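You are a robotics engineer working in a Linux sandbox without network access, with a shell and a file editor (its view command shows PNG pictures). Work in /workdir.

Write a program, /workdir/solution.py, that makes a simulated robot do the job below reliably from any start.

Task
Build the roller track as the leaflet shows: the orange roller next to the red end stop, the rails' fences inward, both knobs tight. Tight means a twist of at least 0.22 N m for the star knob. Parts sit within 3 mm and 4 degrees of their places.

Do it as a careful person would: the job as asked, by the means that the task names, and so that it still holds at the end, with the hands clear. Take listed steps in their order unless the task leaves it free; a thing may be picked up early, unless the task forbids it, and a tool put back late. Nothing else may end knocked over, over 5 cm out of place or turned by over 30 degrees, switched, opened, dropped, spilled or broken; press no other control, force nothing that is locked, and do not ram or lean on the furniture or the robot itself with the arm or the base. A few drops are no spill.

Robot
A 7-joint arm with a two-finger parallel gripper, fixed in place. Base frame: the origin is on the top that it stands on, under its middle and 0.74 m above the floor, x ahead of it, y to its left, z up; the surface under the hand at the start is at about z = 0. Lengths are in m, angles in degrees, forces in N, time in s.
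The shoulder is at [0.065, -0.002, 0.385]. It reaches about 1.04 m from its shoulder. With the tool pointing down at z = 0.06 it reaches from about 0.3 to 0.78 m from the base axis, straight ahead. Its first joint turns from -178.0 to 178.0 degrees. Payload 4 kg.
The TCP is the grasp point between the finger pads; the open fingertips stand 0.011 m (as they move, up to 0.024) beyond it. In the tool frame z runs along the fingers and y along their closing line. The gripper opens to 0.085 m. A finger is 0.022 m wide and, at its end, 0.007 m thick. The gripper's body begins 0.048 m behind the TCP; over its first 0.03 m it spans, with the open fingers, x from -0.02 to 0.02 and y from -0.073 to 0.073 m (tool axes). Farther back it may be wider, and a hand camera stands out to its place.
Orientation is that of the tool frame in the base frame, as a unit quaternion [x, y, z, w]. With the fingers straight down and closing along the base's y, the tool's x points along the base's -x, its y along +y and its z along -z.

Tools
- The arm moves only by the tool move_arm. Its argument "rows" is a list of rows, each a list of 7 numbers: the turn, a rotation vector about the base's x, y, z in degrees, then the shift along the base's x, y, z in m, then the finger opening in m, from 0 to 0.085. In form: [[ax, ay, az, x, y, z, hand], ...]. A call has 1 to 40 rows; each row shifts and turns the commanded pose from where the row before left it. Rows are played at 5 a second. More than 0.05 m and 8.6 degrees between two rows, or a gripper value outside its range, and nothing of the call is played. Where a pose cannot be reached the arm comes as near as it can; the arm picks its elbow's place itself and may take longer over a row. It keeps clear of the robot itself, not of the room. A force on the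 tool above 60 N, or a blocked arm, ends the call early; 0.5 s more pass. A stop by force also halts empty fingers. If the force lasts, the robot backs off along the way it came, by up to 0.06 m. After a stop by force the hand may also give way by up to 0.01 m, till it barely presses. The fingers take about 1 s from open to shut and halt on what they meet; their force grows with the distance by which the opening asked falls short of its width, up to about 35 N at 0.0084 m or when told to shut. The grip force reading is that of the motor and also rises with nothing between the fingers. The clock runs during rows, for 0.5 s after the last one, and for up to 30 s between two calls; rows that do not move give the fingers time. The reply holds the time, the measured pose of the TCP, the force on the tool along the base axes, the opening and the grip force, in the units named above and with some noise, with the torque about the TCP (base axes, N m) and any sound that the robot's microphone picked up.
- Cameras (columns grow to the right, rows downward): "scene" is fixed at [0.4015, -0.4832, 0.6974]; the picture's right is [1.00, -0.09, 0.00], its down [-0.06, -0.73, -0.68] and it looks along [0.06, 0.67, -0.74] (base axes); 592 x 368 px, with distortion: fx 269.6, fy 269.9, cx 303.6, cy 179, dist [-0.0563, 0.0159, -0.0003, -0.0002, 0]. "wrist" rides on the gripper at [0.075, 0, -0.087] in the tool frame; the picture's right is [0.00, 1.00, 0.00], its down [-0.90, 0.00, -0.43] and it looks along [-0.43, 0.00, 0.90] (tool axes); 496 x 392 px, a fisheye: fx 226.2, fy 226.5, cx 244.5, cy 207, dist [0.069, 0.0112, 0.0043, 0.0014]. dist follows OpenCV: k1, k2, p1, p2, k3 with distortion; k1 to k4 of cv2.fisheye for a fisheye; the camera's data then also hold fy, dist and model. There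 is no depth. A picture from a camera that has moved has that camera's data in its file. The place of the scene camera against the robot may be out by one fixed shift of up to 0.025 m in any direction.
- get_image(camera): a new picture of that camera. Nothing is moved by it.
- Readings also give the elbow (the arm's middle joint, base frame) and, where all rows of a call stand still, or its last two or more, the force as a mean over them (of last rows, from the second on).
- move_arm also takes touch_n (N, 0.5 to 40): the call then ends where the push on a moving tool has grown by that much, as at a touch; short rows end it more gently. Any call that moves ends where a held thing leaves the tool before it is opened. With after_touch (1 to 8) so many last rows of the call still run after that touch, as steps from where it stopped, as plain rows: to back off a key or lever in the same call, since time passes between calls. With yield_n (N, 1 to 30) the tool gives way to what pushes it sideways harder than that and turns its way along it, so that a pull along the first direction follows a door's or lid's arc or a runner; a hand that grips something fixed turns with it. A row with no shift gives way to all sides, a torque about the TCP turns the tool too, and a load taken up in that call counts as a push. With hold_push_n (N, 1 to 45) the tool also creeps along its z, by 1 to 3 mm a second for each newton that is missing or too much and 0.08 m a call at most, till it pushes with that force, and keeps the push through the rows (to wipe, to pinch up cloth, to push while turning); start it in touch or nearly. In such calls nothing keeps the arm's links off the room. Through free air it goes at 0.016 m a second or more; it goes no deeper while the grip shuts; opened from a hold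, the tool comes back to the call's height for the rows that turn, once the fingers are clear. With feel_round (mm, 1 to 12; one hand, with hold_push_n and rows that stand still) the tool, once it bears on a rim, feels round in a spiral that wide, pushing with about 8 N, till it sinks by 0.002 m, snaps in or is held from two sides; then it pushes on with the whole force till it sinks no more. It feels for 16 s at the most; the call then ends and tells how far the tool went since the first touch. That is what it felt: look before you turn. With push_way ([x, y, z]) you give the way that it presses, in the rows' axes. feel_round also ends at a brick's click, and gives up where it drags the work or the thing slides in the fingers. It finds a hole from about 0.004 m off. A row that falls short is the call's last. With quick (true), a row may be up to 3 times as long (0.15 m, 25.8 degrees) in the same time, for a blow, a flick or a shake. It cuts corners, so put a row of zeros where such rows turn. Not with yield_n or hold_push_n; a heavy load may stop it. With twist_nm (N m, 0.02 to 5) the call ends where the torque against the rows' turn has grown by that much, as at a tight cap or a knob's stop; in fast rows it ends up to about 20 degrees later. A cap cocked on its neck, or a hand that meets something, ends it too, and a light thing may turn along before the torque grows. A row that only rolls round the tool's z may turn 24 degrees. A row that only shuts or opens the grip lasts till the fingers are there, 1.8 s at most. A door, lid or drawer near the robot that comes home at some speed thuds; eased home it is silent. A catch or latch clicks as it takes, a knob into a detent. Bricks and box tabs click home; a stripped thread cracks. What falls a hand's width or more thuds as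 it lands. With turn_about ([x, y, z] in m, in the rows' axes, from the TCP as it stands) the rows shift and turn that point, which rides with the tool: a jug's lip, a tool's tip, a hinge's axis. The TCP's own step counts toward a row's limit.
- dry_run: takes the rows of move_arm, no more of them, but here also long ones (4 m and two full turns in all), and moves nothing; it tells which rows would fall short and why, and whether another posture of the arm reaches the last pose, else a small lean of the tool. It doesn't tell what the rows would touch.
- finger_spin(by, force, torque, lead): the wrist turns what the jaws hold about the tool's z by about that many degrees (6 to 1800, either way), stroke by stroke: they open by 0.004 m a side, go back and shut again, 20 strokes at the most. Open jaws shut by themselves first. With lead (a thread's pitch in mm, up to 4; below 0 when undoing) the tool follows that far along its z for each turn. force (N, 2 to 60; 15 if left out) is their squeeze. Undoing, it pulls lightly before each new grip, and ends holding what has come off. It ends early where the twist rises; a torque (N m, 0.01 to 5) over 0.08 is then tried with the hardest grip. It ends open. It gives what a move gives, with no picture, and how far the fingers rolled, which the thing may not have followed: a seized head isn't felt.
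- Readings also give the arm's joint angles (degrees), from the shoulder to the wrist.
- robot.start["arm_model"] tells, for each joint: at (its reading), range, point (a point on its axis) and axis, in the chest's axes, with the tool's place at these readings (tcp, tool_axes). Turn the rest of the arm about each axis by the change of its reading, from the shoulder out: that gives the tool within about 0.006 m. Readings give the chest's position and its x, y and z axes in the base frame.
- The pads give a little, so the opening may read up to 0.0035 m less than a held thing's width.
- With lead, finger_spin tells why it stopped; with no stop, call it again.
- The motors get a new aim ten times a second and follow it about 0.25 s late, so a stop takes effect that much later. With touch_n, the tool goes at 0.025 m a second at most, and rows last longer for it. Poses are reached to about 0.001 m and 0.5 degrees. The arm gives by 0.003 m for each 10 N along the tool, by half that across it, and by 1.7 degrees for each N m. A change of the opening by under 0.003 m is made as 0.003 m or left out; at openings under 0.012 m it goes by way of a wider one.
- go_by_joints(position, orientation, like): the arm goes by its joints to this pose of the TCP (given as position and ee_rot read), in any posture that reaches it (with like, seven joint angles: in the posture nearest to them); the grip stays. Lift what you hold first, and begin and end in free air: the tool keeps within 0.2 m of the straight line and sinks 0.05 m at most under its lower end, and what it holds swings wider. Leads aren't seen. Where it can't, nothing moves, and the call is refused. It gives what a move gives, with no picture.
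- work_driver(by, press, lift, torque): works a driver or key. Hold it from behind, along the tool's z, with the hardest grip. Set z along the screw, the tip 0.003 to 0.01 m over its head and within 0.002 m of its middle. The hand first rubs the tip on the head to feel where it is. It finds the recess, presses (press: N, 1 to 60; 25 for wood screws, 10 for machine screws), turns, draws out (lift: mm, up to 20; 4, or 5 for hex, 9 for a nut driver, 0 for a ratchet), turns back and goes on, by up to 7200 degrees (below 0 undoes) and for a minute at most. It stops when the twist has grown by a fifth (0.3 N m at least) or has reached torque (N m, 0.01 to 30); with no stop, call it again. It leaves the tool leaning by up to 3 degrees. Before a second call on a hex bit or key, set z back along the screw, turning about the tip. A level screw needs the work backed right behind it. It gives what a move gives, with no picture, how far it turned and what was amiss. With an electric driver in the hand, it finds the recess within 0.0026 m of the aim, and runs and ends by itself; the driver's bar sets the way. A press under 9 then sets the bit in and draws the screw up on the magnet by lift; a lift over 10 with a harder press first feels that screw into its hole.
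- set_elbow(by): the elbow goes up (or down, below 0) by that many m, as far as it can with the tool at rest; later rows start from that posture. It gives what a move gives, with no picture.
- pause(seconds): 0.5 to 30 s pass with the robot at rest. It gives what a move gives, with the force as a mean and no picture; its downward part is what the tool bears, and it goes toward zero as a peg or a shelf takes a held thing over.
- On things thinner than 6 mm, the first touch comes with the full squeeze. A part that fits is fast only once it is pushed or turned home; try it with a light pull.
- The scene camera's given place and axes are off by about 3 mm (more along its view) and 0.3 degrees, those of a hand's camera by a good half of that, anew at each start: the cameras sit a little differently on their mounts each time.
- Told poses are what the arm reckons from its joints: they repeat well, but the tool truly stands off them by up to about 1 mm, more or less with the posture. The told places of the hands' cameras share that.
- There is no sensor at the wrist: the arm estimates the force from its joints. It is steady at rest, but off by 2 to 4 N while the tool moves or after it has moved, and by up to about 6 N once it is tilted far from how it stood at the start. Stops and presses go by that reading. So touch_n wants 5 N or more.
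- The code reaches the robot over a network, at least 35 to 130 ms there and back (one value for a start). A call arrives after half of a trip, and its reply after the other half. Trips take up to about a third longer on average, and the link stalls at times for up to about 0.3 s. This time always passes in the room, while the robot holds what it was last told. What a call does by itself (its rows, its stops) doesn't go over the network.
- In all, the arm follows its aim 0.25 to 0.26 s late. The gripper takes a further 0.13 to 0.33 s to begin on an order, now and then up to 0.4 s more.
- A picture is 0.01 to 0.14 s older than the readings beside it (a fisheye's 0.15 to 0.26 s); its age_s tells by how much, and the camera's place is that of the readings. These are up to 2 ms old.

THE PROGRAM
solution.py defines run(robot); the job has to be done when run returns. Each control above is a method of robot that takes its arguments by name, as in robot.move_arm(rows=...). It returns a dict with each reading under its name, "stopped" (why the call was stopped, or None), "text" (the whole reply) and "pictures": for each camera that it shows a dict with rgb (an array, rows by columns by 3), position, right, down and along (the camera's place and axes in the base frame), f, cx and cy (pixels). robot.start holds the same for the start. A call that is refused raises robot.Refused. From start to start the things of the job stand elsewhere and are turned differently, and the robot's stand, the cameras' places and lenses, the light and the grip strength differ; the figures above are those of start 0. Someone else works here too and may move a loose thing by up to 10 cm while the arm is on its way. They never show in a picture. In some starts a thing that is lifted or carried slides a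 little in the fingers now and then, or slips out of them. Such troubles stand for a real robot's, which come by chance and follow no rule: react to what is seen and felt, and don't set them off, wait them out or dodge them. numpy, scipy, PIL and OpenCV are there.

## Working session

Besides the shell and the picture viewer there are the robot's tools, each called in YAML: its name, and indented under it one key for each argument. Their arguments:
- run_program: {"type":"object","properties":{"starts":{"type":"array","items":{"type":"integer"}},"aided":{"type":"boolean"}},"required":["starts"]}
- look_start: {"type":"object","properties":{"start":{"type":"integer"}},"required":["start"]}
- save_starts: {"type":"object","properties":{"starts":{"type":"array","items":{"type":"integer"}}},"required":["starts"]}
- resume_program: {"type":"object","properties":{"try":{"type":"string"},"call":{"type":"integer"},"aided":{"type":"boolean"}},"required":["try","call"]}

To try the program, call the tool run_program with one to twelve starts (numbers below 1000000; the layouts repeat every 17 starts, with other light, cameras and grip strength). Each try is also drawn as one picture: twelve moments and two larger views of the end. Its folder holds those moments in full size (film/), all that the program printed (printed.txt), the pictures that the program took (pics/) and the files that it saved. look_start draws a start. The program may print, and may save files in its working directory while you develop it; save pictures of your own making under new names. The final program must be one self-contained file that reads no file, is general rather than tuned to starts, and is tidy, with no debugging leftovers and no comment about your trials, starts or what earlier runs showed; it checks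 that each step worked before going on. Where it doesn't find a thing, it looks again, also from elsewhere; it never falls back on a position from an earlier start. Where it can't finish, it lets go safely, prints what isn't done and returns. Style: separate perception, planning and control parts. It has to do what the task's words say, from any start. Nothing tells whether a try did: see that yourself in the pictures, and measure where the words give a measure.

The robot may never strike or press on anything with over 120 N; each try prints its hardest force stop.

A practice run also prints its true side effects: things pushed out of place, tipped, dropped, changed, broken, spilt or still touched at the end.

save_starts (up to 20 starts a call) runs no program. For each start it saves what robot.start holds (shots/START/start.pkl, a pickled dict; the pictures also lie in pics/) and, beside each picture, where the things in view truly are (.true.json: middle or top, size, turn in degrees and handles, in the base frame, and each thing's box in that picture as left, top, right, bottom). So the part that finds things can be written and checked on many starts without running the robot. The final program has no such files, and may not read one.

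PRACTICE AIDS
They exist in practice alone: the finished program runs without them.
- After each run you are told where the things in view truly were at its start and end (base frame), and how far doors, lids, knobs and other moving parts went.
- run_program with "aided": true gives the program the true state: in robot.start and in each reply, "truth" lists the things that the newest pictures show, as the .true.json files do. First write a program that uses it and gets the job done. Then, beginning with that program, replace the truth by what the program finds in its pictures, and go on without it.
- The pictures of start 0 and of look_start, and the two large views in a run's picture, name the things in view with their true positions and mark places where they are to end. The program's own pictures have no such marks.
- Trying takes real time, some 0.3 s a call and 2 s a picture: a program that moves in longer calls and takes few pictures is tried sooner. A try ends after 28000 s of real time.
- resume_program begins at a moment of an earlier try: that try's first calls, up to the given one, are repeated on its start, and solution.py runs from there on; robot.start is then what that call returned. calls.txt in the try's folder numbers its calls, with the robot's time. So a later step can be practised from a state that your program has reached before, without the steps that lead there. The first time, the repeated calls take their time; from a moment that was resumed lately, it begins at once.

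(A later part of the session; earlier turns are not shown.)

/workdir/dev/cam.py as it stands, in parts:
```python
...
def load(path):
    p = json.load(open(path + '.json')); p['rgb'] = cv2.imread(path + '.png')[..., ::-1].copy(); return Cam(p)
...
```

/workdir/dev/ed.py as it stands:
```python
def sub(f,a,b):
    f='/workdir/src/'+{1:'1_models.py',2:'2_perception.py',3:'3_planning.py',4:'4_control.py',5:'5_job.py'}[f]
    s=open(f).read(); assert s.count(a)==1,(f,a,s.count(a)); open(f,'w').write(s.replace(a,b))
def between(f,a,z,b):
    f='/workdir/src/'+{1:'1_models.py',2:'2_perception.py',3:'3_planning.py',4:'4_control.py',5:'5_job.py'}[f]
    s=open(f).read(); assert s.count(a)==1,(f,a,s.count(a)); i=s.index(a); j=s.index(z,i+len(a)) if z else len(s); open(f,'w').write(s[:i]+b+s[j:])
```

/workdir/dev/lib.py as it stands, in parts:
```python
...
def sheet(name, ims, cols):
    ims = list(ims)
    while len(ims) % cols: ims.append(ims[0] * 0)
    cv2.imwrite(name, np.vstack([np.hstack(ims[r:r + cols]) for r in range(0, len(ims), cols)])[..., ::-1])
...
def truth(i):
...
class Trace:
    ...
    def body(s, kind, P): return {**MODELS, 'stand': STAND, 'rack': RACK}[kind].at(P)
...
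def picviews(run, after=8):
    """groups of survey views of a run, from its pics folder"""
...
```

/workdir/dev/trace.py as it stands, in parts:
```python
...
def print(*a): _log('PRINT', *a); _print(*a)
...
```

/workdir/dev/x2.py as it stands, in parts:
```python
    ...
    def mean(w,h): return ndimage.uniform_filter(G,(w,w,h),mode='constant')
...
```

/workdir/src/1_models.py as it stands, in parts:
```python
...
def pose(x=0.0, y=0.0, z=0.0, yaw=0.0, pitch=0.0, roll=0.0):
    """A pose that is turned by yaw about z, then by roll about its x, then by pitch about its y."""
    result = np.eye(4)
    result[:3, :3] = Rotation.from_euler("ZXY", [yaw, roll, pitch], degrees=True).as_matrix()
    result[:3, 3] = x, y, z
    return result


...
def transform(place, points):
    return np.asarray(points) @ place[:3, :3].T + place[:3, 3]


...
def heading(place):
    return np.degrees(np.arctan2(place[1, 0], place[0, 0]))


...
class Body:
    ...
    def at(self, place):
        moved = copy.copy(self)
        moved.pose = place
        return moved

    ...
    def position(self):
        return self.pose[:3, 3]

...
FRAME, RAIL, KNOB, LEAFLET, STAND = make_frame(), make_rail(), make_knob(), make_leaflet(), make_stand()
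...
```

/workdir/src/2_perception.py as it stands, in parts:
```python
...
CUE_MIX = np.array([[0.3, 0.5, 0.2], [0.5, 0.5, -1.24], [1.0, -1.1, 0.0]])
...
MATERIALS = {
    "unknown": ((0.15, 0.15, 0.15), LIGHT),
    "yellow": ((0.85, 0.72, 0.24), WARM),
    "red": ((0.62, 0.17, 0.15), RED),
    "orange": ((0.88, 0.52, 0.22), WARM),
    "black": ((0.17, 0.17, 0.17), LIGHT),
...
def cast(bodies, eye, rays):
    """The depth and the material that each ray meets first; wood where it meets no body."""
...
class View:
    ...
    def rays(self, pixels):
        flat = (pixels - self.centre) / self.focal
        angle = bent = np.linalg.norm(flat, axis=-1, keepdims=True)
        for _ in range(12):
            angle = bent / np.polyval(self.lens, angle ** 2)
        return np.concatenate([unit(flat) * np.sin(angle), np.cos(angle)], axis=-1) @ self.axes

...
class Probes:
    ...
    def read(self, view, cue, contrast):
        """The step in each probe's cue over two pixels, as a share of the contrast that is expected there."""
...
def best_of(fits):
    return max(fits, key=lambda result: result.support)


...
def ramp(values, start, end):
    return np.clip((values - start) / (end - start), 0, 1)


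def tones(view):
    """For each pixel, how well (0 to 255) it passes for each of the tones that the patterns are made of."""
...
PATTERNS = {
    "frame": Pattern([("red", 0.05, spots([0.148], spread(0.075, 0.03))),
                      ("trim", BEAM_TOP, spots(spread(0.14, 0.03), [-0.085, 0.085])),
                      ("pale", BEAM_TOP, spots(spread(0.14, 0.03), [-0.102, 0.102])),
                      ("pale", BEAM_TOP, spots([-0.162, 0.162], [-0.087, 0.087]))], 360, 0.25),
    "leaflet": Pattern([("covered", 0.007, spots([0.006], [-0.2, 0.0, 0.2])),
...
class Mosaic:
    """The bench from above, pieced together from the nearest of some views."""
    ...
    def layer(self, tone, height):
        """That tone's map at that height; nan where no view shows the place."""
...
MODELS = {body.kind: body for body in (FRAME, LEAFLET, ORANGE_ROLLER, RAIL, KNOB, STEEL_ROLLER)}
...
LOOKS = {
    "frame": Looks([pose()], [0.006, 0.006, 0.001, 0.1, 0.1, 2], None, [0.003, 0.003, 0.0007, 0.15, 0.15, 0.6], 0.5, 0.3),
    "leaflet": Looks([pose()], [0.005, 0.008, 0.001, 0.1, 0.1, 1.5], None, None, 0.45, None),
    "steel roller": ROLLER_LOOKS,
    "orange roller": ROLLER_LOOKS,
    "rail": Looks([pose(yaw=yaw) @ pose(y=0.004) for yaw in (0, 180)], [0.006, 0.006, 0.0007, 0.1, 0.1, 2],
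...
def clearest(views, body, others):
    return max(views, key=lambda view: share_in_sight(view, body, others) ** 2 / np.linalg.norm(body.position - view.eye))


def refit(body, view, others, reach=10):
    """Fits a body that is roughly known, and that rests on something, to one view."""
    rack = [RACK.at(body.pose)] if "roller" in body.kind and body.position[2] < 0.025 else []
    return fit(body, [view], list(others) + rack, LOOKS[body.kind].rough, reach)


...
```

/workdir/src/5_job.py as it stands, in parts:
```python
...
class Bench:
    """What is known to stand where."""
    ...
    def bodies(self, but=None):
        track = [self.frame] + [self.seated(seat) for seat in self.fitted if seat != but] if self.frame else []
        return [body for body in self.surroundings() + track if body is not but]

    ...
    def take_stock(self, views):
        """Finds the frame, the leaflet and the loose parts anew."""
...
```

```bash
cd /workdir && grep "stock\|PRINT" runs/019_start220/trace.txt | cut -c1-260 | head -5; grep "stock\|PRINT" runs/019_start224/trace.txt | cut -c1-420 | head -5; cat > /tmp/a.py <<'EOF'
exec(open('dev/lib.py').read())
ims=[]
for run,ks in (('019_start220',(0,1,2)),('019_start224',(1,2,3))):
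    V=picviews(run)[0]
    for k in ks: ims.append(V[k].rgb)
sheet('m1.png',ims,3)
for run,kind in (('019_start220','frame'),('019_start224','rail')):
    t=Trace(run)
    for k,f in [(k,f) for k,f in enumerate(t.fits) if f[1]==kind][:14]: print(run,k,f[0],f[1],(f[3][:3,3]*1000).round(),round(heading(f[3])),'%.2f'%f[7])
EOF
python3 /tmp/a.py
```

```text
    stock 22.2s [('leaflet', 0.532, 0.11, -0.0, -6), ('orange roller', 0.332, 0.532, 0.021, 0), ('rail', 0.278, -0.081, -0.0, -175), ('knob', 0.233, -0.304, -0.0, 51), ('knob', 0.438, -0.246, -0.0, 28), ('steel roller', 0.332, 0.588, 0.018, 0), ('steel roller'
    stock 11.6s [('leaflet', 0.532, 0.11, 0.001, -6), ('orange roller', 0.333, 0.524, 0.019, 7), ('rail', 0.278, -0.081, -0.0, -175), ('knob', 0.233, -0.304, -0.0, 51), ('knob', 0.438, -0.246, -0.0, 28), ('steel roller', 0.332, 0.588, 0.018, 0), ('steel roller
    stock 30.3s [('leaflet', 0.532, 0.11, 0.001, -6), ('orange roller', 0.332, 0.531, 0.021, 0), ('rail', 0.278, -0.081, -0.0, -175), ('knob', 0.233, -0.305, -0.0, 51), ('knob', 0.438, -0.246, -0.0, 28), ('steel roller', 0.332, 0.363, 0.018, 0), ('steel roller
PRINT Setback: the frame was not found
    stock 14.7s [('leaflet', 0.532, 0.11, -0.0, -6), ('orange roller', 0.332, 0.531, 0.021, 0), ('rail', 0.278, -0.081, -0.0, -175), ('knob', 0.232, -0.305, -0.0, -8), ('knob', 0.438, -0.246, -0.0, 29), ('steel roller', 0.332, 0.588, 0.018, -1), ('steel roller
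    stock 15.8s [('leaflet', 0.529, 0.28, 0.0, 3), ('orange roller', 0.332, 0.583, 0.02, 0), ('rail', 0.284, -0.088, -0.001, -8), ('knob', 0.33, -0.18, -0.0, 12), ('knob', 0.146, -0.221, -0.0, 28), ('steel roller', 0.331, 0.415, 0.019, 0), ('steel roller', 0.332, 0.639, 0.019, 0), ('steel roller', 0.331, 0.47, 0.019, 0), ('steel roller', 0.331, 0.525, 0.019, 1), ('frame', 0.332, 0.202, -0.001, -90)] lacks {'rail': 1}
    stock 10.4s [('leaflet', 0.529, 0.28, 0.0, 3), ('rail', 0.284, -0.088, -0.001, -8), ('knob', 0.331, -0.18, -0.0, 11), ('knob', 0.146, -0.221, -0.0, 31), ('frame', 0.332, 0.202, -0.001, -90), ('steel roller', 0.333, 0.322, 0.037, 0), ('steel roller', 0.333, 0.266, 0.037, 0), ('steel roller', 0.332, 0.21, 0.037, 0), ('steel roller', 0.332, 0.154, 0.037, 0), ('orange roller', 0.332, 0.098, 0.037, 0)] lacks {'rail': 
    stock 15.7s [('leaflet', 0.53, 0.28, 0.001, 3), ('rail', 0.284, -0.088, -0.001, -8), ('knob', 0.331, -0.18, -0.0, 11), ('knob', 0.146, -0.221, -0.0, 31), ('frame', 0.332, 0.202, -0.001, -90), ('steel roller', 0.333, 0.322, 0.037, 0), ('steel roller', 0.333, 0.266, 0.037, 0), ('steel roller', 0.332, 0.21, 0.037, 0), ('steel roller', 0.332, 0.154, 0.037, 0), ('orange roller', 0.332, 0.098, 0.037, 0)] lacks {'rail':
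    stock 13.5s [('leaflet', 0.53, 0.28, 0.001, 3), ('rail', 0.284, -0.088, -0.001, -8), ('knob', 0.331, -0.18, -0.0, 11), ('knob', 0.146, -0.221, -0.0, 31), ('frame', 0.332, 0.202, -0.001, -90), ('steel roller', 0.333, 0.322, 0.037, 0), ('steel roller', 0.333, 0.266, 0.037, 0), ('steel roller', 0.332, 0.21, 0.037, 0), ('steel roller', 0.332, 0.154, 0.037, 0), ('orange roller', 0.332, 0.098, 0.037, 0)] lacks {'rail':
    stock 11.2s [('leaflet', 0.529, 0.28, 0.0, 3), ('knob', 0.33, -0.18, -0.0, 12), ('knob', 0.147, -0.221, -0.0, 31), ('frame', 0.332, 0.202, -0.001, -90), ('steel roller', 0.333, 0.322, 0.037, 0), ('steel roller', 0.333, 0.266, 0.037, 0), ('steel roller', 0.332, 0.21, 0.037, 0), ('steel roller', 0.332, 0.154, 0.037, 0), ('orange roller', 0.332, 0.098, 0.037, 0), ('rail', 0.23, 0.202, 0.045, 90)] lacks {'rail': 1}
019_start224 5 7 rail [283. -96.  -0.] 172 0.59
019_start224 6 7 rail [284. -88.  -1.] -8 0.86
019_start224 62 32 rail [283. -96.  -0.] 172 0.59
019_start224 63 32 rail [284. -88.  -1.] -8 0.87
019_start224 72 37 rail [283. -96.  -0.] 172 0.59
019_start224 73 37 rail [284. -88.  -1.] -8 0.88
019_start224 82 47 rail [283. -96.  -0.] 172 0.59
019_start224 83 47 rail [284. -88.  -1.] -8 0.87
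019_start224 90 60 rail [283. -89.  -0.] -8 0.83
019_start224 91 61 rail [282. -89.   0.] -8 0.85
019_start224 92 62 rail [276. 201.  95.] 90 0.93
019_start224 93 62 rail [276. 201.  95.] 90 0.91
019_start224 96 63 rail [229. 201.  46.] 90 0.63
```

View /workdir/m1.png

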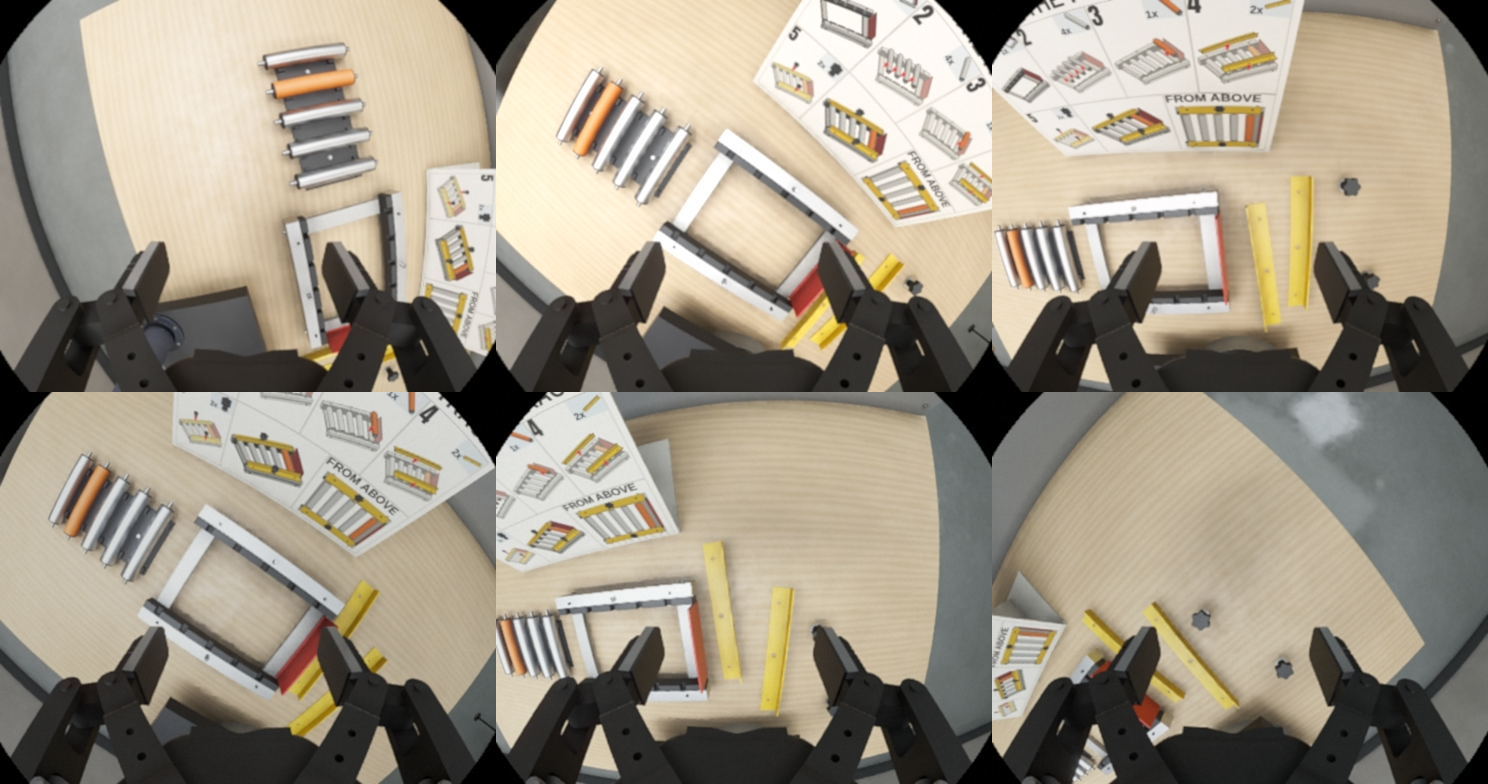

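```bash
cd /workdir && cat dev/s1.py; cat > dev/c1.py <<'EOF'
exec(open('dev/lib.py').read())
# colour statistics of the materials in the first survey of each run
import os
out={}
ref={}
runs=sorted(glob.glob('runs/01[5-9]_*'))
for r in runs:
    run=os.path.basename(r); n=int(run.split('start')[1]); T=truth(n)
    try: V=picviews(run)[0][:5]
    except Exception as e: print(run,e); continue
    out[run]=V
pickle.dump({k:[(v.rgb,) for v in V] for k,V in out.items()},open('/tmp/dummy.pkl','wb'))
print(len(out)); print(truth(220))
EOF
python3 dev/c1.py; ls shots | wc -l
```

```text
# re-run take_stock on the first survey of each traced run
exec(open('dev/lib.py').read())
runs=sorted(glob.glob('runs/%s_*/trace.pkl'%sys.argv[1]))
_f=fit; log=[]
def fit(*a,**k):
    r=_f(*a,**k); log.append(r); return r
for run in runs:
    name=run.split('/')[1]; t=Trace(name); T=truth(int(name.split('start')[1])); log.clear()
    V=[t.view(i) for i in range(5,10)]; b=Bench(); t0=time.time(); b.take_stock(V); out=[]
    for k in MODELS:
        found=[x for x in b.bodies() if x.kind==k]
        e=[min([np.hypot(*(x.position[:2]-p[:2])) for x in found]+[9]) for p in T[k]]
        good=[r.support for r in log if r.body.kind==k and any(r.body.pose is x.pose or np.allclose(r.body.position,x.position) for x in found)]
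        bad=[r.support for r in log if r.body.kind==k and min(np.hypot(*(r.body.position[:2]-p[:2])) for p in T[k])>.03]
        out.append('%s %s s%.2f/%.2f'%(k[:2],'%.0f'%(max(e)*1000) if max(e)<.012 else 'MISS(%.0f)'%(max(e)*1000),min(good+[1]),max(bad+[0])))
    print(name,'%.0fs'%(time.time()-t0),' | '.join(out),flush=True)
50
{'steel roller': [array([0.33, 0.59, 0.  ]), array([0.33, 0.36, 0.  ]), array([0.33, 0.47, 0.  ]), array([0.33, 0.42, 0.  ])], 'orange roller': [array([0.33, 0.53, 0.  ])], 'rail': [array([   0.28,   -0.08, -175.  ]), array([ 0.32, -0.15, -3.  ])], 'knob': [array([  0.23,  -0.3 , 112.  ]), array([ 0.44, -0.24, 29.  ])], 'frame': [array([  0.33,   0.15, -90.  ])], 'leaflet': [array([ 0.53,  0.11, -6.  ])]}
57
```

```bash
cd /workdir && cat > dev/c1.py <<'EOF'
exec(open('dev/lib.py').read())
import os
out={}
for r in sorted(glob.glob('runs/01[5-9]_*')):
    run=os.path.basename(r); n=int(run.split('start')[1]); T=truth(n)
    V=picviews(run)[0][:5]; B=[]
    for k in ('frame','leaflet','orange roller','steel roller','rail','knob'):
        for x,y,a in T[k]:
            P=pose(x,y,0,a)
            if 'roller' in k: P=pose(x,y,.019,a)
            G=[MODELS[k].at(P@l) for l in (LOOKS[k].lies if k=='rail' else [np.eye(4)])]
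            v=clearest(V,G[0],[]); f=best_of(refit(g,v,B) for g in G); B.append(f.body if f.support>.4 else G[0])
    S={}; raw=[]
    for v in V:
        X,Y=np.meshgrid(np.arange(0,496.,2),np.arange(0,392.,2)); rays=v.rays(np.stack([X,Y],-1).reshape(-1,2))
        P=v.eye+rays*(-v.eye[2]/np.minimum(rays[:,2:],-1e-3)); near=(np.hypot(*(P-v.eye)[:,:2].T)<.4)&(P[:,0]>.15)&(np.hypot(*P[:,:2].T)<.65)
        d=np.array([cast([b],v.eye,rays) for b in B+[v.hand,STAND]]); w=d[:,0].argmin(0); m=d[w,1,np.arange(len(w))]; hit=np.isfinite(d[:,0].min(0))
        lab=np.where(hit,w*20+m,999).reshape(X.shape); ok=(ndimage.maximum_filter(lab,2)==ndimage.minimum_filter(lab,2))&near.reshape(X.shape)
        ok&=(ndimage.maximum_filter(lab,3)==ndimage.minimum_filter(lab,3))
        C=v.colours[::2,::2]; names=list(MATERIALS)
        for l in np.unique(lab[ok]):
            if l==999: key='wood'; raw.append(v.rgb[::2,::2][ok&(lab==l)])
            elif l//20>=len(B): continue
            else: key=B[int(l//20)].kind.split()[0]+':'+names[int(l%20)]
            S.setdefault(key,[]).append(C[ok&(lab==l)])
    out[run]={k:np.vstack(s) for k,s in S.items()}; out[run]['raw']=np.median(np.vstack(raw),0)
    def st(k,q=(15,85)):
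        c=out[run].get(k,np.ones((1,3)))+.02; return ' '.join('%.2f-%.2f'%tuple(np.percentile(x,q)) for x in (c[:,0]/c[:,1],c[:,2]/c[:,1]))
    print(run[:3],'%3d'%n,out[run]['raw'].astype(int),'Y',st('rail:yellow'),'| R',st('frame:red'),'| O',st('orange:orange'),'| W',st('wood',(2,98)),'| S',st('steel:steel'),flush=True)
pickle.dump({r:{k:(v[::max(1,len(v)//3000)] if k!='raw' else v) for k,v in o.items()} for r,o in out.items()},open('dev/colours.pkl','wb'))
EOF
python3 dev/c1.py
```

```text
015 103 [167 152 122] Y 1.14-1.20 0.37-0.55 | R 2.68-3.00 0.68-0.86 | O 1.49-1.69 0.47-0.57 | W 0.97-1.14 0.81-1.02 | S 0.99-1.02 1.00-1.04
015 104 [187 169 143] Y 1.11-1.23 0.32-0.62 | R 2.09-2.86 0.68-0.94 | O 1.00-1.00 1.00-1.00 | W 0.96-1.14 0.82-1.00 | S 0.99-1.02 0.97-1.01
015 105 [194 178 149] Y 1.11-1.21 0.34-0.60 | R 1.95-2.75 0.67-0.90 | O 1.50-1.72 0.44-0.55 | W 0.97-1.13 0.82-1.00 | S 0.99-1.01 0.98-1.00
015 108 [182 170 147] Y 1.14-1.22 0.38-0.52 | R 2.37-2.66 0.73-0.92 | O 1.56-1.70 0.49-0.57 | W 1.01-1.14 0.82-1.01 | S 0.98-1.02 0.98-1.03
015 109 [216 200 165] Y 1.11-1.17 0.40-0.60 | R 1.74-2.79 0.65-0.98 | O 1.36-1.61 0.49-0.65 | W 1.02-1.13 0.81-0.99 | S 1.00-1.04 0.98-1.01
015 110 [191 169 139] Y 1.10-1.25 0.29-0.59 | R 2.16-2.66 0.66-0.91 | O 1.00-1.00 1.00-1.00 | W 0.94-1.14 0.81-1.04 | S 0.98-1.06 0.94-1.02
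015 111 [217 196 160] Y 1.10-1.18 0.35-0.58 | R 1.88-2.86 0.67-0.87 | O 1.33-1.66 0.48-0.68 | W 0.97-1.13 0.81-1.00 | S 0.99-1.02 0.98-1.03
015 112 [219 195 163] Y 1.11-1.20 0.34-0.57 | R 1.97-2.61 0.77-0.90 | O 1.42-1.70 0.47-0.58 | W 0.98-1.13 0.82-1.01 | S 0.99-1.01 0.98-1.00
015 113 [188 171 142] Y 1.13-1.20 0.37-0.56 | R 1.66-2.92 0.73-0.98 | O 1.44-1.67 0.47-0.59 | W 1.01-1.13 0.82-1.00 | S 0.98-1.02 0.99-1.02
015 114 [197 181 157] Y 1.11-1.20 0.36-0.61 | R 2.56-2.88 0.71-0.90 | O 1.37-1.66 0.48-0.65 | W 0.99-1.14 0.81-1.00 | S 1.00-1.02 0.95-0.99
015 115 [190 171 143] Y 1.12-1.23 0.30-0.60 | R 1.99-2.72 0.71-0.90 | O 1.47-1.71 0.46-0.56 | W 0.98-1.13 0.82-1.01 | S 1.00-1.01 0.99-1.00
015 116 [183 168 143] Y 1.13-1.21 0.34-0.57 | R 2.03-2.58 0.86-0.95 | O 1.00-1.00 1.00-1.00 | W 0.97-1.12 0.82-1.01 | S 0.99-1.03 0.97-1.00
016 208 [195 179 156] Y 1.11-1.22 0.33-0.61 | R 1.99-2.66 0.75-0.96 | O 1.00-1.00 1.00-1.00 | W 0.97-1.13 0.81-0.99 | S 1.00-1.04 0.95-0.99
016 216 [175 155 127] Y 1.12-1.18 0.36-0.61 | R 2.54-2.97 0.67-0.90 | O 1.43-1.70 0.46-0.60 | W 0.98-1.15 0.80-1.00 | S 0.99-1.03 0.96-0.99
017 204 [194 178 149] Y 1.12-1.21 0.32-0.58 | R 2.03-2.70 0.74-0.92 | O 1.53-1.76 0.46-0.53 | W 0.98-1.13 0.81-0.99 | S 0.99-1.01 0.97-1.00
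017 205 [193 180 148] Y 1.13-1.20 0.34-0.57 | R 2.59-2.89 0.66-0.88 | O 1.39-1.68 0.47-0.64 | W 0.96-1.14 0.82-1.02 | S 0.98-1.01 1.00-1.04
017 206 [214 188 157] Y 1.10-1.23 0.32-0.61 | R 2.18-2.82 0.67-0.89 | O 1.00-1.00 1.00-1.00 | W 0.96-1.13 0.82-1.02 | S 0.98-1.03 0.98-1.02
017 207 [176 162 138] Y 1.12-1.22 0.32-0.61 | R 1.99-2.79 0.68-0.92 | O 1.48-1.69 0.46-0.56 | W 0.97-1.13 0.82-1.00 | S 1.00-1.02 0.97-1.00
017 209 [199 174 142] Y 1.11-1.19 0.39-0.60 | R 2.57-2.86 0.68-0.87 | O 1.40-1.65 0.47-0.62 | W 1.03-1.14 0.81-0.98 | S 1.00-1.05 0.96-1.00
017 210 [213 187 156] Y 1.12-1.18 0.36-0.53 | R 2.23-2.63 0.70-0.91 | O 1.38-1.63 0.49-0.62 | W 1.03-1.14 0.82-0.98 | S 0.97-1.04 0.98-1.02
017 211 [178 161 132] Y 1.12-1.17 0.39-0.59 | R 1.72-2.94 0.64-0.98 | O 1.43-1.65 0.47-0.60 | W 1.01-1.13 0.81-0.99 | S 0.99-1.03 0.98-1.01
017 212 [183 170 146] Y 1.10-1.21 0.34-0.58 | R 2.03-2.62 0.72-0.94 | O 1.00-1.00 1.00-1.00 | W 0.97-1.13 0.81-0.98 | S 1.00-1.03 0.95-1.00
017 213 [204 181 148] Y 1.12-1.19 0.34-0.59 | R 1.93-2.87 0.66-0.88 | O 1.33-1.69 0.47-0.61 | W 0.98-1.13 0.81-1.00 | S 0.99-1.01 0.99-1.01
017 214 [195 163 133] Y 1.13-1.23 0.33-0.49 | R 2.17-2.88 0.77-0.87 | O 1.58-1.81 0.45-0.53 | W 0.97-1.16 0.81-1.02 | S 0.98-1.02 0.99-1.01
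017 215 [208 189 158] Y 1.11-1.20 0.38-0.57 | R 1.75-2.85 0.74-0.96 | O 1.37-1.62 0.50-0.64 | W 1.02-1.13 0.82-0.99 | S 0.99-1.03 0.98-1.00
017 225 [192 174 140] Y 1.13-1.22 0.30-0.50 | R 2.21-2.73 0.73-0.90 | O 1.00-1.00 1.00-1.00 | W 0.97-1.14 0.81-1.02 | S 1.00-1.04 0.96-1.02
018   0 [209 189 158] Y 1.11-1.20 0.33-0.57 | R 1.94-2.70 0.72-0.88 | O 1.47-1.72 0.44-0.56 | W 0.96-1.13 0.82-1.01 | S 0.99-1.01 0.99-1.02
018   1 [219 198 173] Y 1.10-1.19 0.35-0.58 | R 2.61-2.85 0.67-0.88 | O 1.33-1.63 0.51-0.68 | W 0.99-1.14 0.81-0.99 | S 1.01-1.04 0.95-0.98
018  10 [198 180 155] Y 1.12-1.21 0.33-0.58 | R 1.97-2.70 0.77-0.90 | O 1.45-1.75 0.46-0.58 | W 0.97-1.13 0.82-0.99 | S 1.00-1.02 0.96-0.99
018  15 [180 160 135] Y 1.12-1.20 0.42-0.60 | R 2.15-2.83 0.72-0.93 | O 1.48-1.66 0.48-0.57 | W 0.97-1.14 0.81-1.00 | S 0.98-1.02 0.99-1.02
018   2 [197 184 152] Y 1.11-1.22 0.31-0.59 | R 2.19-2.75 0.64-0.89 | O 1.00-1.00 1.00-1.00 | W 0.97-1.12 0.82-1.00 | S 1.00-1.04 0.98-1.01
018   3 [180 163 149] Y 1.12-1.21 0.33-0.54 | R 2.11-2.83 0.70-0.93 | O 1.46-1.82 0.45-0.58 | W 0.99-1.14 0.81-0.98 | S 1.00-1.03 0.94-0.98
018   4 [189 168 145] Y 1.11-1.24 0.31-0.60 | R 2.00-2.70 0.74-0.95 | O 1.00-1.00 1.00-1.00 | W 0.97-1.13 0.82-0.99 | S 1.00-1.05 0.94-0.98
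018   5 [202 190 163] Y 1.10-1.19 0.37-0.63 | R 2.53-2.84 0.68-0.88 | O 1.33-1.59 0.49-0.69 | W 1.03-1.14 0.82-0.98 | S 1.01-1.05 0.96-0.99
018   6 [194 173 137] Y 1.14-1.20 0.41-0.53 | R 2.08-2.55 0.74-0.93 | O 1.47-1.71 0.48-0.59 | W 1.01-1.15 0.81-0.99 | S 0.96-1.03 1.00-1.08
018   7 [188 168 139] Y 1.13-1.20 0.37-0.60 | R 2.04-3.03 0.68-0.95 | O 1.47-1.67 0.50-0.58 | W 0.99-1.15 0.81-1.00 | S 1.00-1.02 0.97-1.00
018   8 [182 163 135] Y 1.12-1.24 0.30-0.56 | R 2.10-2.74 0.74-0.95 | O 1.00-1.00 1.00-1.00 | W 0.95-1.13 0.82-1.04 | S 0.99-1.03 0.97-1.02
018   9 [194 176 146] Y 1.10-1.20 0.35-0.58 | R 1.79-2.86 0.66-0.87 | O 1.31-1.59 0.50-0.70 | W 0.98-1.13 0.81-0.99 | S 0.99-1.03 0.98-1.02
019 217 [204 177 146] Y 1.10-1.25 0.29-0.61 | R 1.93-2.82 0.67-0.89 | O 1.43-1.70 0.46-0.59 | W 0.96-1.15 0.81-1.02 | S 1.00-1.04 0.98-1.01
019 218 [227 204 168] Y 1.08-1.20 0.37-0.60 | R 2.00-2.54 0.64-0.92 | O 1.00-1.00 1.00-1.00 | W 0.96-1.12 0.82-1.02 | S 0.99-1.06 0.94-1.03
019 219 [230 213 181] Y 1.11-1.18 0.45-0.60 | R 1.94-2.72 0.69-0.93 | O 1.28-1.55 0.51-0.64 | W 0.99-1.14 0.82-1.00 | S 1.00-1.03 0.98-1.01
019 220 [218 198 167] Y 1.09-1.20 0.37-0.63 | R 1.76-2.75 0.69-0.90 | O 1.22-1.53 0.53-0.73 | W 1.00-1.14 0.81-0.96 | S 1.02-1.03 0.96-0.98
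019 221 [209 183 152] Y 1.10-1.21 0.32-0.60 | R 1.99-2.70 0.73-0.89 | O 1.40-1.70 0.47-0.59 | W 0.98-1.14 0.82-0.99 | S 0.98-1.03 0.98-1.01
019 222 [194 180 154] Y 1.09-1.19 0.36-0.61 | R 2.64-2.85 0.65-0.87 | O 1.28-1.60 0.50-0.72 | W 0.99-1.14 0.81-0.99 | S 1.01-1.05 0.97-0.99
019 223 [187 177 150] Y 1.11-1.23 0.31-0.61 | R 2.19-2.80 0.67-0.93 | O 1.00-1.00 1.00-1.00 | W 0.98-1.13 0.82-0.99 | S 0.99-1.02 0.97-1.01
019 224 [192 179 155] Y 1.09-1.19 0.37-0.67 | R 1.84-2.63 0.67-0.91 | O 1.48-1.66 0.47-0.56 | W 0.97-1.13 0.82-0.98 | S 1.00-1.03 0.97-0.99
019 226 [200 176 142] Y 1.12-1.19 0.37-0.60 | R 2.48-2.97 0.69-0.89 | O 1.43-1.67 0.48-0.60 | W 1.01-1.16 0.81-1.00 | S 0.99-1.03 0.97-1.01
019 227 [212 198 163] Y 1.10-1.17 0.41-0.59 | R 1.98-2.59 0.68-0.88 | O 1.30-1.49 0.56-0.72 | W 1.06-1.14 0.82-0.93 | S 1.01-1.06 0.97-1.02
019 229 [191 169 140] Y 1.10-1.24 0.29-0.60 | R 2.13-2.69 0.66-0.91 | O 1.00-1.00 1.00-1.00 | W 0.97-1.14 0.81-1.00 | S 1.01-1.06 0.94-1.01
019 242 [235 213 181] Y 1.07-1.20 0.36-0.66 | R 1.95-2.57 0.76-0.94 | O 1.00-1.00 1.00-1.00 | W 0.97-1.12 0.83-0.98 | S 1.00-1.03 0.97-0.99
```

```bash
cd /workdir && cat > /tmp/a.py <<'EOF'
exec(open('dev/lib.py').read())
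D=pickle.load(open('dev/colours.pkl','rb'))
import PIL.Image as I
for k in ('wood','rail:yellow','frame:red','orange:orange','steel:steel','frame:bright','frame:dark','knob:dark','leaflet:bright'):
    rows=[]
    for r,o in D.items():
        if k in o and len(o[k])>15:
            c=o[k]+.02; ch=1-c[:,2]/c[:,0]; hue=(c[:,0]-c[:,1])/np.maximum(c[:,0]-c[:,2],.01); li=o[k]@CUE_MIX[0]
            rows.append(np.r_[np.percentile(ch,[2,10,50,90,98]),np.percentile(hue,[2,10,50,90,98]),np.percentile(li,[2,10,50,90,98])])
    rows=np.array(rows); print(k,len(rows)); print('  min',rows.min(0)); print('  med',np.median(rows,0)); print('  max',rows.max(0))
ims=[]
for run,k,box in (('019_start220',2,(150,150,350,340)),('019_start220',1,(230,200,430,390)),('019_start224',2,(150,140,350,330))):
    v=picviews(run)[0][k]; t=tones(v); x0,y0,x1,y1=box
    ims+= [cv2.resize(a[y0:y1,x0:x1],None,fx=2,fy=2,interpolation=0) for a in (v.rgb,np.dstack([t['red'],t['yellow'],t['orange']]))]
sheet('m1.png',ims,4)
EOF
python3 /tmp/a.py
```

```text
wood 50
  min [-0.1  -0.07  0.21  0.24  0.26 -3.82 -2.83  0.39  0.42  0.44  0.3   0.49  0.77  0.82  0.85]
  med [-0.01  0.18  0.22  0.25  0.28 -1.37  0.36  0.4   0.44  0.47  0.47  0.63  0.78  0.84  0.88]
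  max [0.13 0.2  0.23 0.27 0.3  0.37 0.38 0.42 0.48 0.73 0.53 0.72 0.8  0.87 0.93]
rail:yellow 50
  min [ 0.33  0.37  0.53  0.69  0.8  -0.01  0.11  0.19  0.24  0.27  0.37  0.45  0.7   0.79  0.82]
  med [0.42 0.45 0.59 0.77 0.91 0.18 0.19 0.22 0.26 0.29 0.42 0.51 0.77 0.86 0.88]
  max [0.52 0.54 0.65 0.85 0.94 0.21 0.22 0.24 0.28 0.31 0.5  0.64 0.83 0.91 0.94]
frame:red 50
  min [0.25 0.37 0.57 0.67 0.7  0.69 0.71 0.88 0.93 0.93 0.16 0.19 0.26 0.35 0.41]
  med [0.48 0.58 0.67 0.73 0.76 0.81 0.83 0.92 0.95 0.96 0.22 0.27 0.34 0.44 0.49]
  max [0.62 0.64 0.74 0.77 0.79 0.85 0.86 0.95 0.99 1.02 0.32 0.34 0.39 0.56 0.71]
orange:orange 35
  min [0.38 0.4  0.49 0.66 0.7  0.4  0.42 0.48 0.54 0.56 0.35 0.39 0.54 0.67 0.69]
  med [0.54 0.56 0.64 0.73 0.74 0.5  0.51 0.53 0.57 0.59 0.46 0.53 0.69 0.75 0.76]
  max [0.64 0.66 0.72 0.76 0.78 0.54 0.55 0.59 0.61 0.62 0.52 0.61 0.73 0.79 0.81]
steel:steel 50
  min [-0.14 -0.13 -0.08  0.03  0.1  -6.02 -5.26 -2.14  0.45  0.64  0.36  0.44  0.8   0.88  0.91]
  med [-0.03 -0.01  0.01  0.08  0.19 -1.27 -0.72  0.28  0.71  0.97  0.42  0.51  0.85  1.03  1.05]
  max [0.02 0.03 0.06 0.16 0.38 0.32 0.46 0.95 1.69 2.11 0.47 0.57 0.96 1.25 1.3 ]
frame:bright 50
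  min [-0.14 -0.1  -0.04  0.    0.01 -6.29 -5.41 -1.39  0.18  0.53  0.52  0.61  0.86  0.91  1.  ]
  med [-0.04 -0.03  0.01  0.04  0.05 -1.55 -0.99  0.14  0.6   0.91  0.67  0.76  0.92  1.09  1.1 ]
  max [0.01 0.02 0.06 0.07 0.11 0.29 0.5  0.93 2.16 2.54 0.73 0.84 0.98 1.26 1.3 ]
frame:dark 50
  min [-0.12 -0.1  -0.07 -0.04 -0.03 -2.39 -1.93 -0.97 -0.38  0.1   0.27  0.29  0.38  0.44  0.45]
  med [-0.05 -0.04 -0.01  0.02  0.03 -1.11 -0.94 -0.28  0.48  0.79  0.31  0.33  0.41  0.53  0.55]
  max [0.02 0.03 0.05 0.08 0.14 0.19 0.38 0.62 1.15 1.58 0.39 0.41 0.47 0.57 0.6 ]
knob:dark 48
  min [-0.12 -0.1  -0.07 -0.04 -0.02 -2.41 -1.93 -1.31 -0.26  0.2   0.13  0.17  0.36  0.39  0.4 ]
  med [-0.06 -0.05 -0.04  0.02  0.15 -1.35 -1.05 -0.46  0.36  0.68  0.17  0.33  0.4   0.45  0.46]
  max [0.   0.01 0.03 0.15 0.27 0.02 0.05 0.5  1.12 1.62 0.39 0.42 0.47 0.5  0.5 ]
leaflet:bright 50
  min [-0.02  0.01  0.05  0.33  0.64 -1.05 -0.17  0.28  0.43  0.58  0.24  0.42  0.64  0.81  0.84]
  med [0.03 0.04 0.08 0.58 0.69 0.18 0.25 0.36 0.56 0.79 0.35 0.5  0.79 0.94 0.98]
  max [0.06 0.08 0.13 0.67 0.73 0.27 0.3  0.44 0.76 1.29 0.47 0.57 0.86 1.02 1.07]
```

View /workdir/m1.png

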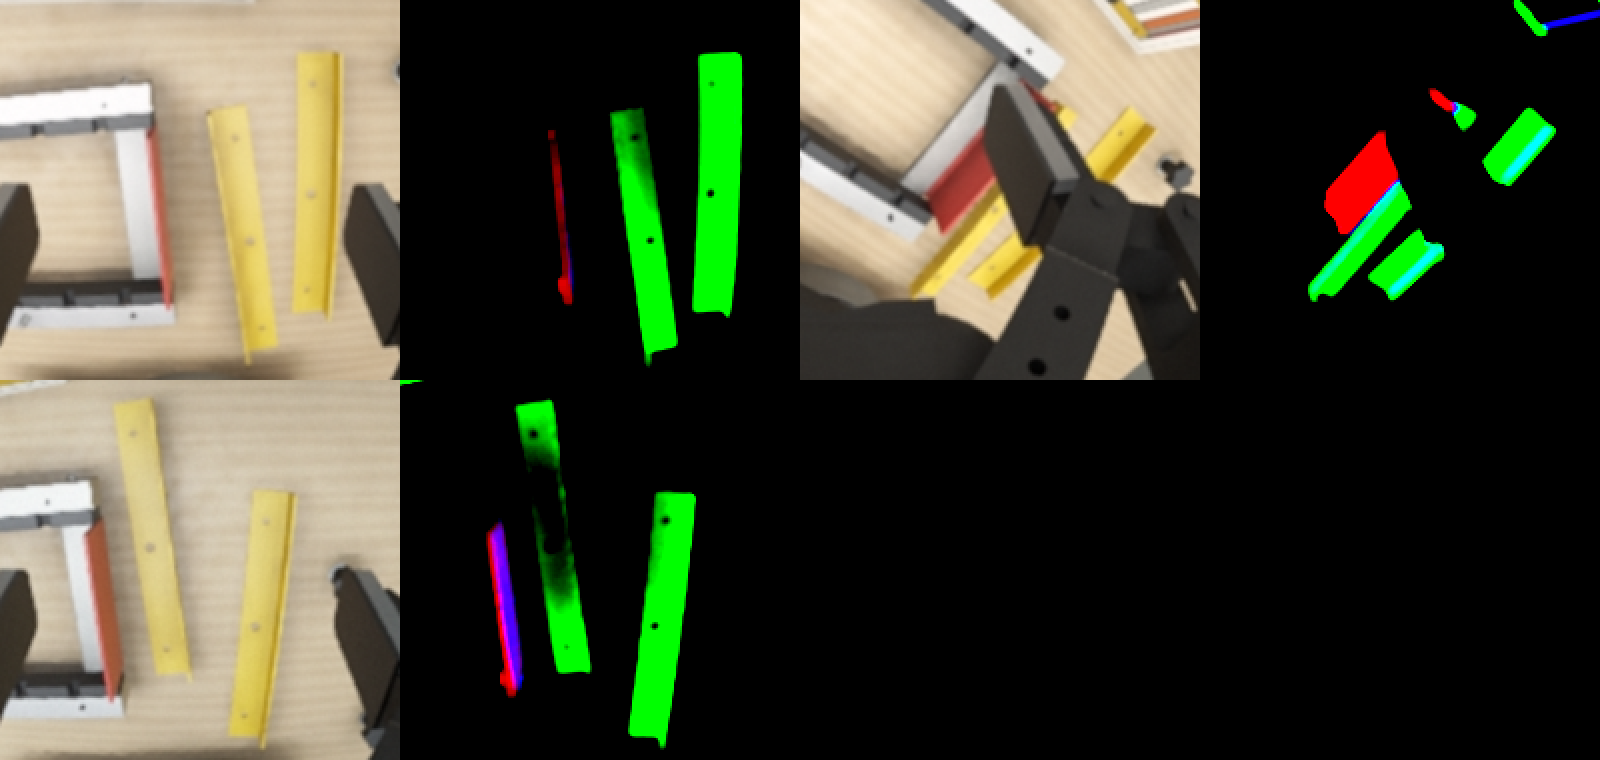

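```bash
cd /workdir && cat > /tmp/e1.py <<'EOF'
exec(open('/workdir/dev/ed.py').read())
between(2,'    yellow = ramp(blue / green, 0.70','    plain = 1','''    chroma, hue = 1 - blue / red, (red - green) / np.maximum(red - blue, 0.01)  # a white sheen leaves the hue as it is
    yellow = ramp(chroma, 0.24, 0.31) * ramp(hue, 0.37, 0.31)
    orange = ramp(chroma, 0.30, 0.38) * ramp(hue, 0.36, 0.42) * ramp(hue, 0.72, 0.64)
    crimson = ramp(chroma, 0.20, 0.30) * ramp(hue, 0.56, 0.66)
''')
EOF
python3 /tmp/e1.py; cat > dev/s5.py <<'EOF'
# margins of the first survey in all runs: s5.py glob [part nparts]
exec(open('dev/lib.py').read())
import os
runs=sorted(glob.glob('runs/%s_*'%sys.argv[1]))
if len(sys.argv)>2: runs=runs[int(sys.argv[2])::int(sys.argv[3])]
_f=fit; log=[]
def fit(*a,**k):
    r=_f(*a,**k); log.append(r); return r
def pscore(M,kind,P):
    best=0
    for dx,dy,da in itertools.product((-.0025,0,.0025),(-.0025,0,.0025),(-1,1)):
        s=1
        for tone,h,pts in PATTERNS[kind].groups:
            key=(tone,h)
            if key not in M.cache: M.cache[key]=M.layer(tone,h)
            w=np.clip(np.rint((transform(P@pose(dx,dy,0,da),np.c_[pts,0*pts[:,0]])[:,:2]-M.corner)/M.CELL).astype(int),0,M.shape-1)
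            s*=np.nan_to_num(M.cache[key][w[:,0],w[:,1]],nan=.7).mean()
        best=max(best,s)
    return best
for run in runs:
    name=os.path.basename(run); T=truth(int(name.split('start')[1])); log.clear()
    V=picviews(name)[0][:5]; b=Bench(); t0=time.time(); b.take_stock(V); out=[]; t1=time.time(); M=Mosaic(V); M.cache={}
    for k in MODELS:
        found=[x for x in b.bodies() if x.kind==k]
        e=[min([np.hypot(*(x.position[:2]-p[:2])) for x in found]+[9]) for p in T[k]]
        good=[r.support for r in log if r.body.kind==k and any(np.allclose(r.body.position,x.position) for x in found)]
        bad=[r.support for r in log if r.body.kind==k and min(np.hypot(*(r.body.position[:2]-p[:2])) for p in T[k])>.03]
        ps=min([pscore(M,k,x.pose@pose(y=-.004 if k=='rail' else 0)) for x in found]+[1])
        out.append('%s%s p%02.0f s%02.0f/%02.0f'%(k[:2],'' if max(e)<.012 else ' MISS(%.0f)'%(max(e)*1000),99*ps,99*min(good+[1]),99*max(bad+[0])))
    print(name[1:3],'%3s'%name[9:],'%2.0fs'%(t1-t0),' | '.join(out),flush=True)
EOF
(python3 dev/s5.py '01[5-9]' 0 2 > /tmp/o0 & python3 dev/s5.py '01[5-9]' 1 2 > /tmp/o1; wait); sort /tmp/o0 /tmp/o1
```

```text
15 103  8s fr p94 s92/00 | le p61 s94/00 | or p97 s83/04 | ra p99 s80/00 | kn p99 s95/00 | st p97 s46/13
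15 104  8s fr p87 s95/00 | le p64 s99/00 | or p98 s89/00 | ra p99 s80/00 | kn p98 s93/00 | st p96 s64/13
15 105  8s fr p86 s96/00 | le p94 s99/00 | or p99 s81/00 | ra p99 s87/00 | kn p90 s96/00 | st p97 s69/20
15 108  8s fr p72 s96/00 | le p99 s99/00 | or p98 s92/00 | ra p99 s97/00 | kn p99 s96/00 | st p96 s76/20
15 109  8s fr p90 s94/00 | le p96 s99/00 | or p99 s83/00 | ra p99 s87/00 | kn p98 s95/00 | st p92 s56/10
15 110  9s fr p94 s96/00 | le p67 s99/00 | or p96 s85/00 | ra p99 s84/00 | kn p98 s95/00 | st p96 s78/24
15 111  8s fr p91 s96/00 | le p83 s99/00 | or p99 s88/00 | ra p99 s82/00 | kn p97 s99/00 | st p95 s79/13
15 112  9s fr p92 s96/00 | le p88 s99/00 | or p99 s75/00 | ra p99 s74/14 | kn p96 s92/00 | st p95 s66/12
15 113  8s fr p92 s95/00 | le p85 s99/00 | or p99 s87/00 | ra p99 s91/00 | kn p95 s96/00 | st p93 s71/00
15 114  8s fr p96 s95/00 | le p91 s89/00 | or p99 s92/00 | ra p88 s88/00 | kn p96 s96/00 | st p96 s72/18
15 115  8s fr p90 s96/00 | le p57 s87/00 | or p99 s88/00 | ra p99 s87/00 | kn p99 s95/00 | st p96 s77/14
15 116  8s fr p92 s96/00 | le p97 s99/00 | or p99 s91/00 | ra p99 s95/00 | kn p98 s95/00 | st p93 s80/11
16 208 10s fr p92 s96/00 | le p91 s95/00 | or p99 s82/00 | ra p99 s93/00 | kn p80 s76/42 | st p94 s77/19
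16 216  8s fr p86 s93/00 | le p98 s79/48 | or p99 s84/00 | ra p90 s86/00 | kn p95 s95/00 | st p95 s75/12
17 204  8s fr p90 s97/00 | le p96 s99/00 | or p99 s88/00 | ra p99 s79/00 | kn p98 s99/00 | st p97 s72/29
17 205  9s fr p90 s95/00 | le p67 s94/00 | or p98 s82/00 | ra p99 s88/00 | kn p99 s98/00 | st p96 s79/14
17 206  9s fr p90 s96/00 | le p71 s99/00 | or p97 s81/00 | ra p99 s81/00 | kn p99 s96/00 | st p96 s81/12
17 207  8s fr p86 s96/00 | le p95 s99/00 | or p99 s83/00 | ra p99 s90/00 | kn p95 s96/00 | st p97 s63/16
17 209  8s fr p86 s88/00 | le p75 s76/61 | or p96 s92/00 | ra p99 s85/00 | kn p97 s97/00 | st p95 s70/14
17 210  8s fr p71 s95/00 | le p95 s99/00 | or p97 s94/00 | ra p99 s92/00 | kn p97 s97/00 | st p94 s75/11
17 211  8s fr p92 s94/00 | le p97 s99/00 | or p99 s82/00 | ra p99 s91/00 | kn p97 s98/00 | st p94 s59/12
17 212 10s fr p91 s97/00 | le p71 s81/47 | or p99 s80/00 | ra p99 s79/00 | kn p99 s96/00 | st p94 s75/20
17 213  8s fr p92 s96/00 | le p98 s99/00 | or p99 s90/00 | ra p98 s90/00 | kn p99 s98/00 | st p95 s81/12
17 214  9s fr p81 s95/00 | le p68 s99/00 | or p99 s80/00 | ra p73 s91/00 | kn p97 s97/00 | st p96 s74/13
17 215  8s fr p91 s92/00 | le p86 s99/00 | or p99 s76/00 | ra p99 s85/00 | kn p97 s85/00 | st p92 s46/10
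17 225  8s fr p91 s94/00 | le p77 s92/00 | or p97 s85/00 | ra p99 s95/00 | kn p90 s97/00 | st p92 s63/21
18   0  9s fr p93 s97/00 | le p95 s99/00 | or p98 s89/00 | ra p99 s77/00 | kn p99 s97/00 | st p97 s82/21
18   1  9s fr p88 s93/00 | le p64 s74/51 | or p93 s89/00 | ra p99 s87/00 | kn p98 s96/00 | st p87 s63/11
18   2  9s fr p91 s97/00 | le p76 s99/00 | or p95 s79/00 | ra p99 s90/00 | kn p99 s97/00 | st p95 s79/16
18   3  9s fr p93 s94/00 | le p81 s96/00 | or p97 s80/00 | ra p99 s94/00 | kn p93 s88/00 | st p97 s68/12
18   4  8s fr p91 s96/00 | le p90 s96/00 | or p99 s82/00 | ra p99 s97/00 | kn p93 s94/00 | st p80 s73/18
18   5  8s fr p82 s90/00 | le p73 s93/00 | or p96 s91/00 | ra p99 s92/00 | kn p99 s97/00 | st p96 s80/15
18   6  9s fr p75 s88/00 | le p98 s99/00 | or p97 s87/00 | ra p99 s92/00 | kn p94 s95/00 | st p94 s59/19
18   7  8s fr p98 s94/00 | le p85 s99/00 | or p99 s84/00 | ra p99 s90/00 | kn p98 s96/00 | st p97 s62/25
18   8  8s fr p97 s97/00 | le p69 s71/58 | or p99 s91/00 | ra p99 s88/00 | kn p99 s95/00 | st p93 s68/16
18   9  8s fr p88 s95/00 | le p94 s99/00 | or p96 s73/00 | ra p99 s74/00 | kn p97 s99/00 | st p96 s61/09
18  10  8s fr p91 s97/00 | le p96 s98/00 | or p99 s90/00 | ra p99 s91/00 | kn p94 s94/00 | st p96 s79/14
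18  15  8s fr p78 s94/00 | le p97 s99/00 | or p99 s90/00 | ra p99 s97/00 | kn p93 s96/00 | st p75 s60/17
19 217  8s fr p90 s96/00 | le p56 s92/00 | or p99 s86/00 | ra p99 s84/00 | kn p94 s95/00 | st p98 s81/18
19 218  9s fr p87 s97/00 | le p99 s99/00 | or p99 s71/00 | ra p99 s80/00 | kn p97 s96/00 | st p73 s69/21
19 219  9s fr p73 s86/00 | le p93 s99/00 | or p99 s86/00 | ra p99 s82/08 | kn p96 s88/00 | st p90 s54/11
19 220  9s fr p86 s96/00 | le p95 s99/00 | or p97 s72/00 | ra p94 s76/00 | kn p97 s97/00 | st p91 s64/20
19 221  9s fr p89 s97/00 | le p88 s99/00 | or p61 s56/00 | ra p92 s71/00 | kn p99 s97/00 | st p93 s79/25
19 222  9s fr p90 s95/00 | le p61 s92/00 | or p96 s87/00 | ra p99 s84/00 | kn p98 s96/00 | st p97 s82/00
19 223 11s fr p89 s96/00 | le p96 s99/00 | or p98 s94/00 | ra p99 s89/00 | kn p99 s95/00 | st p91 s76/22
19 224 12s fr p88 s95/00 | le p78 s99/00 | or p99 s80/00 | ra p99 s76/00 | kn p90 s93/00 | st p97 s69/13
19 226 13s fr p98 s88/00 | le p72 s82/64 | or p98 s80/00 | ra p99 s88/00 | kn p99 s98/00 | st p97 s72/13
19 227 14s fr p78 s93/00 | le p97 s99/00 | or p94 s88/00 | ra MISS(87) p99 s77/06 | kn p91 s90/00 | st p91 s62/15
19 229 13s fr p86 s97/00 | le p83 s81/27 | or p99 s72/00 | ra p99 s82/00 | kn p98 s95/00 | st p95 s77/10
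19 242 13s fr p93 s96/00 | le p91 s85/00 | or p99 s74/00 | ra p99 s88/00 | kn p84 s70/58 | st p64 s68/19
```

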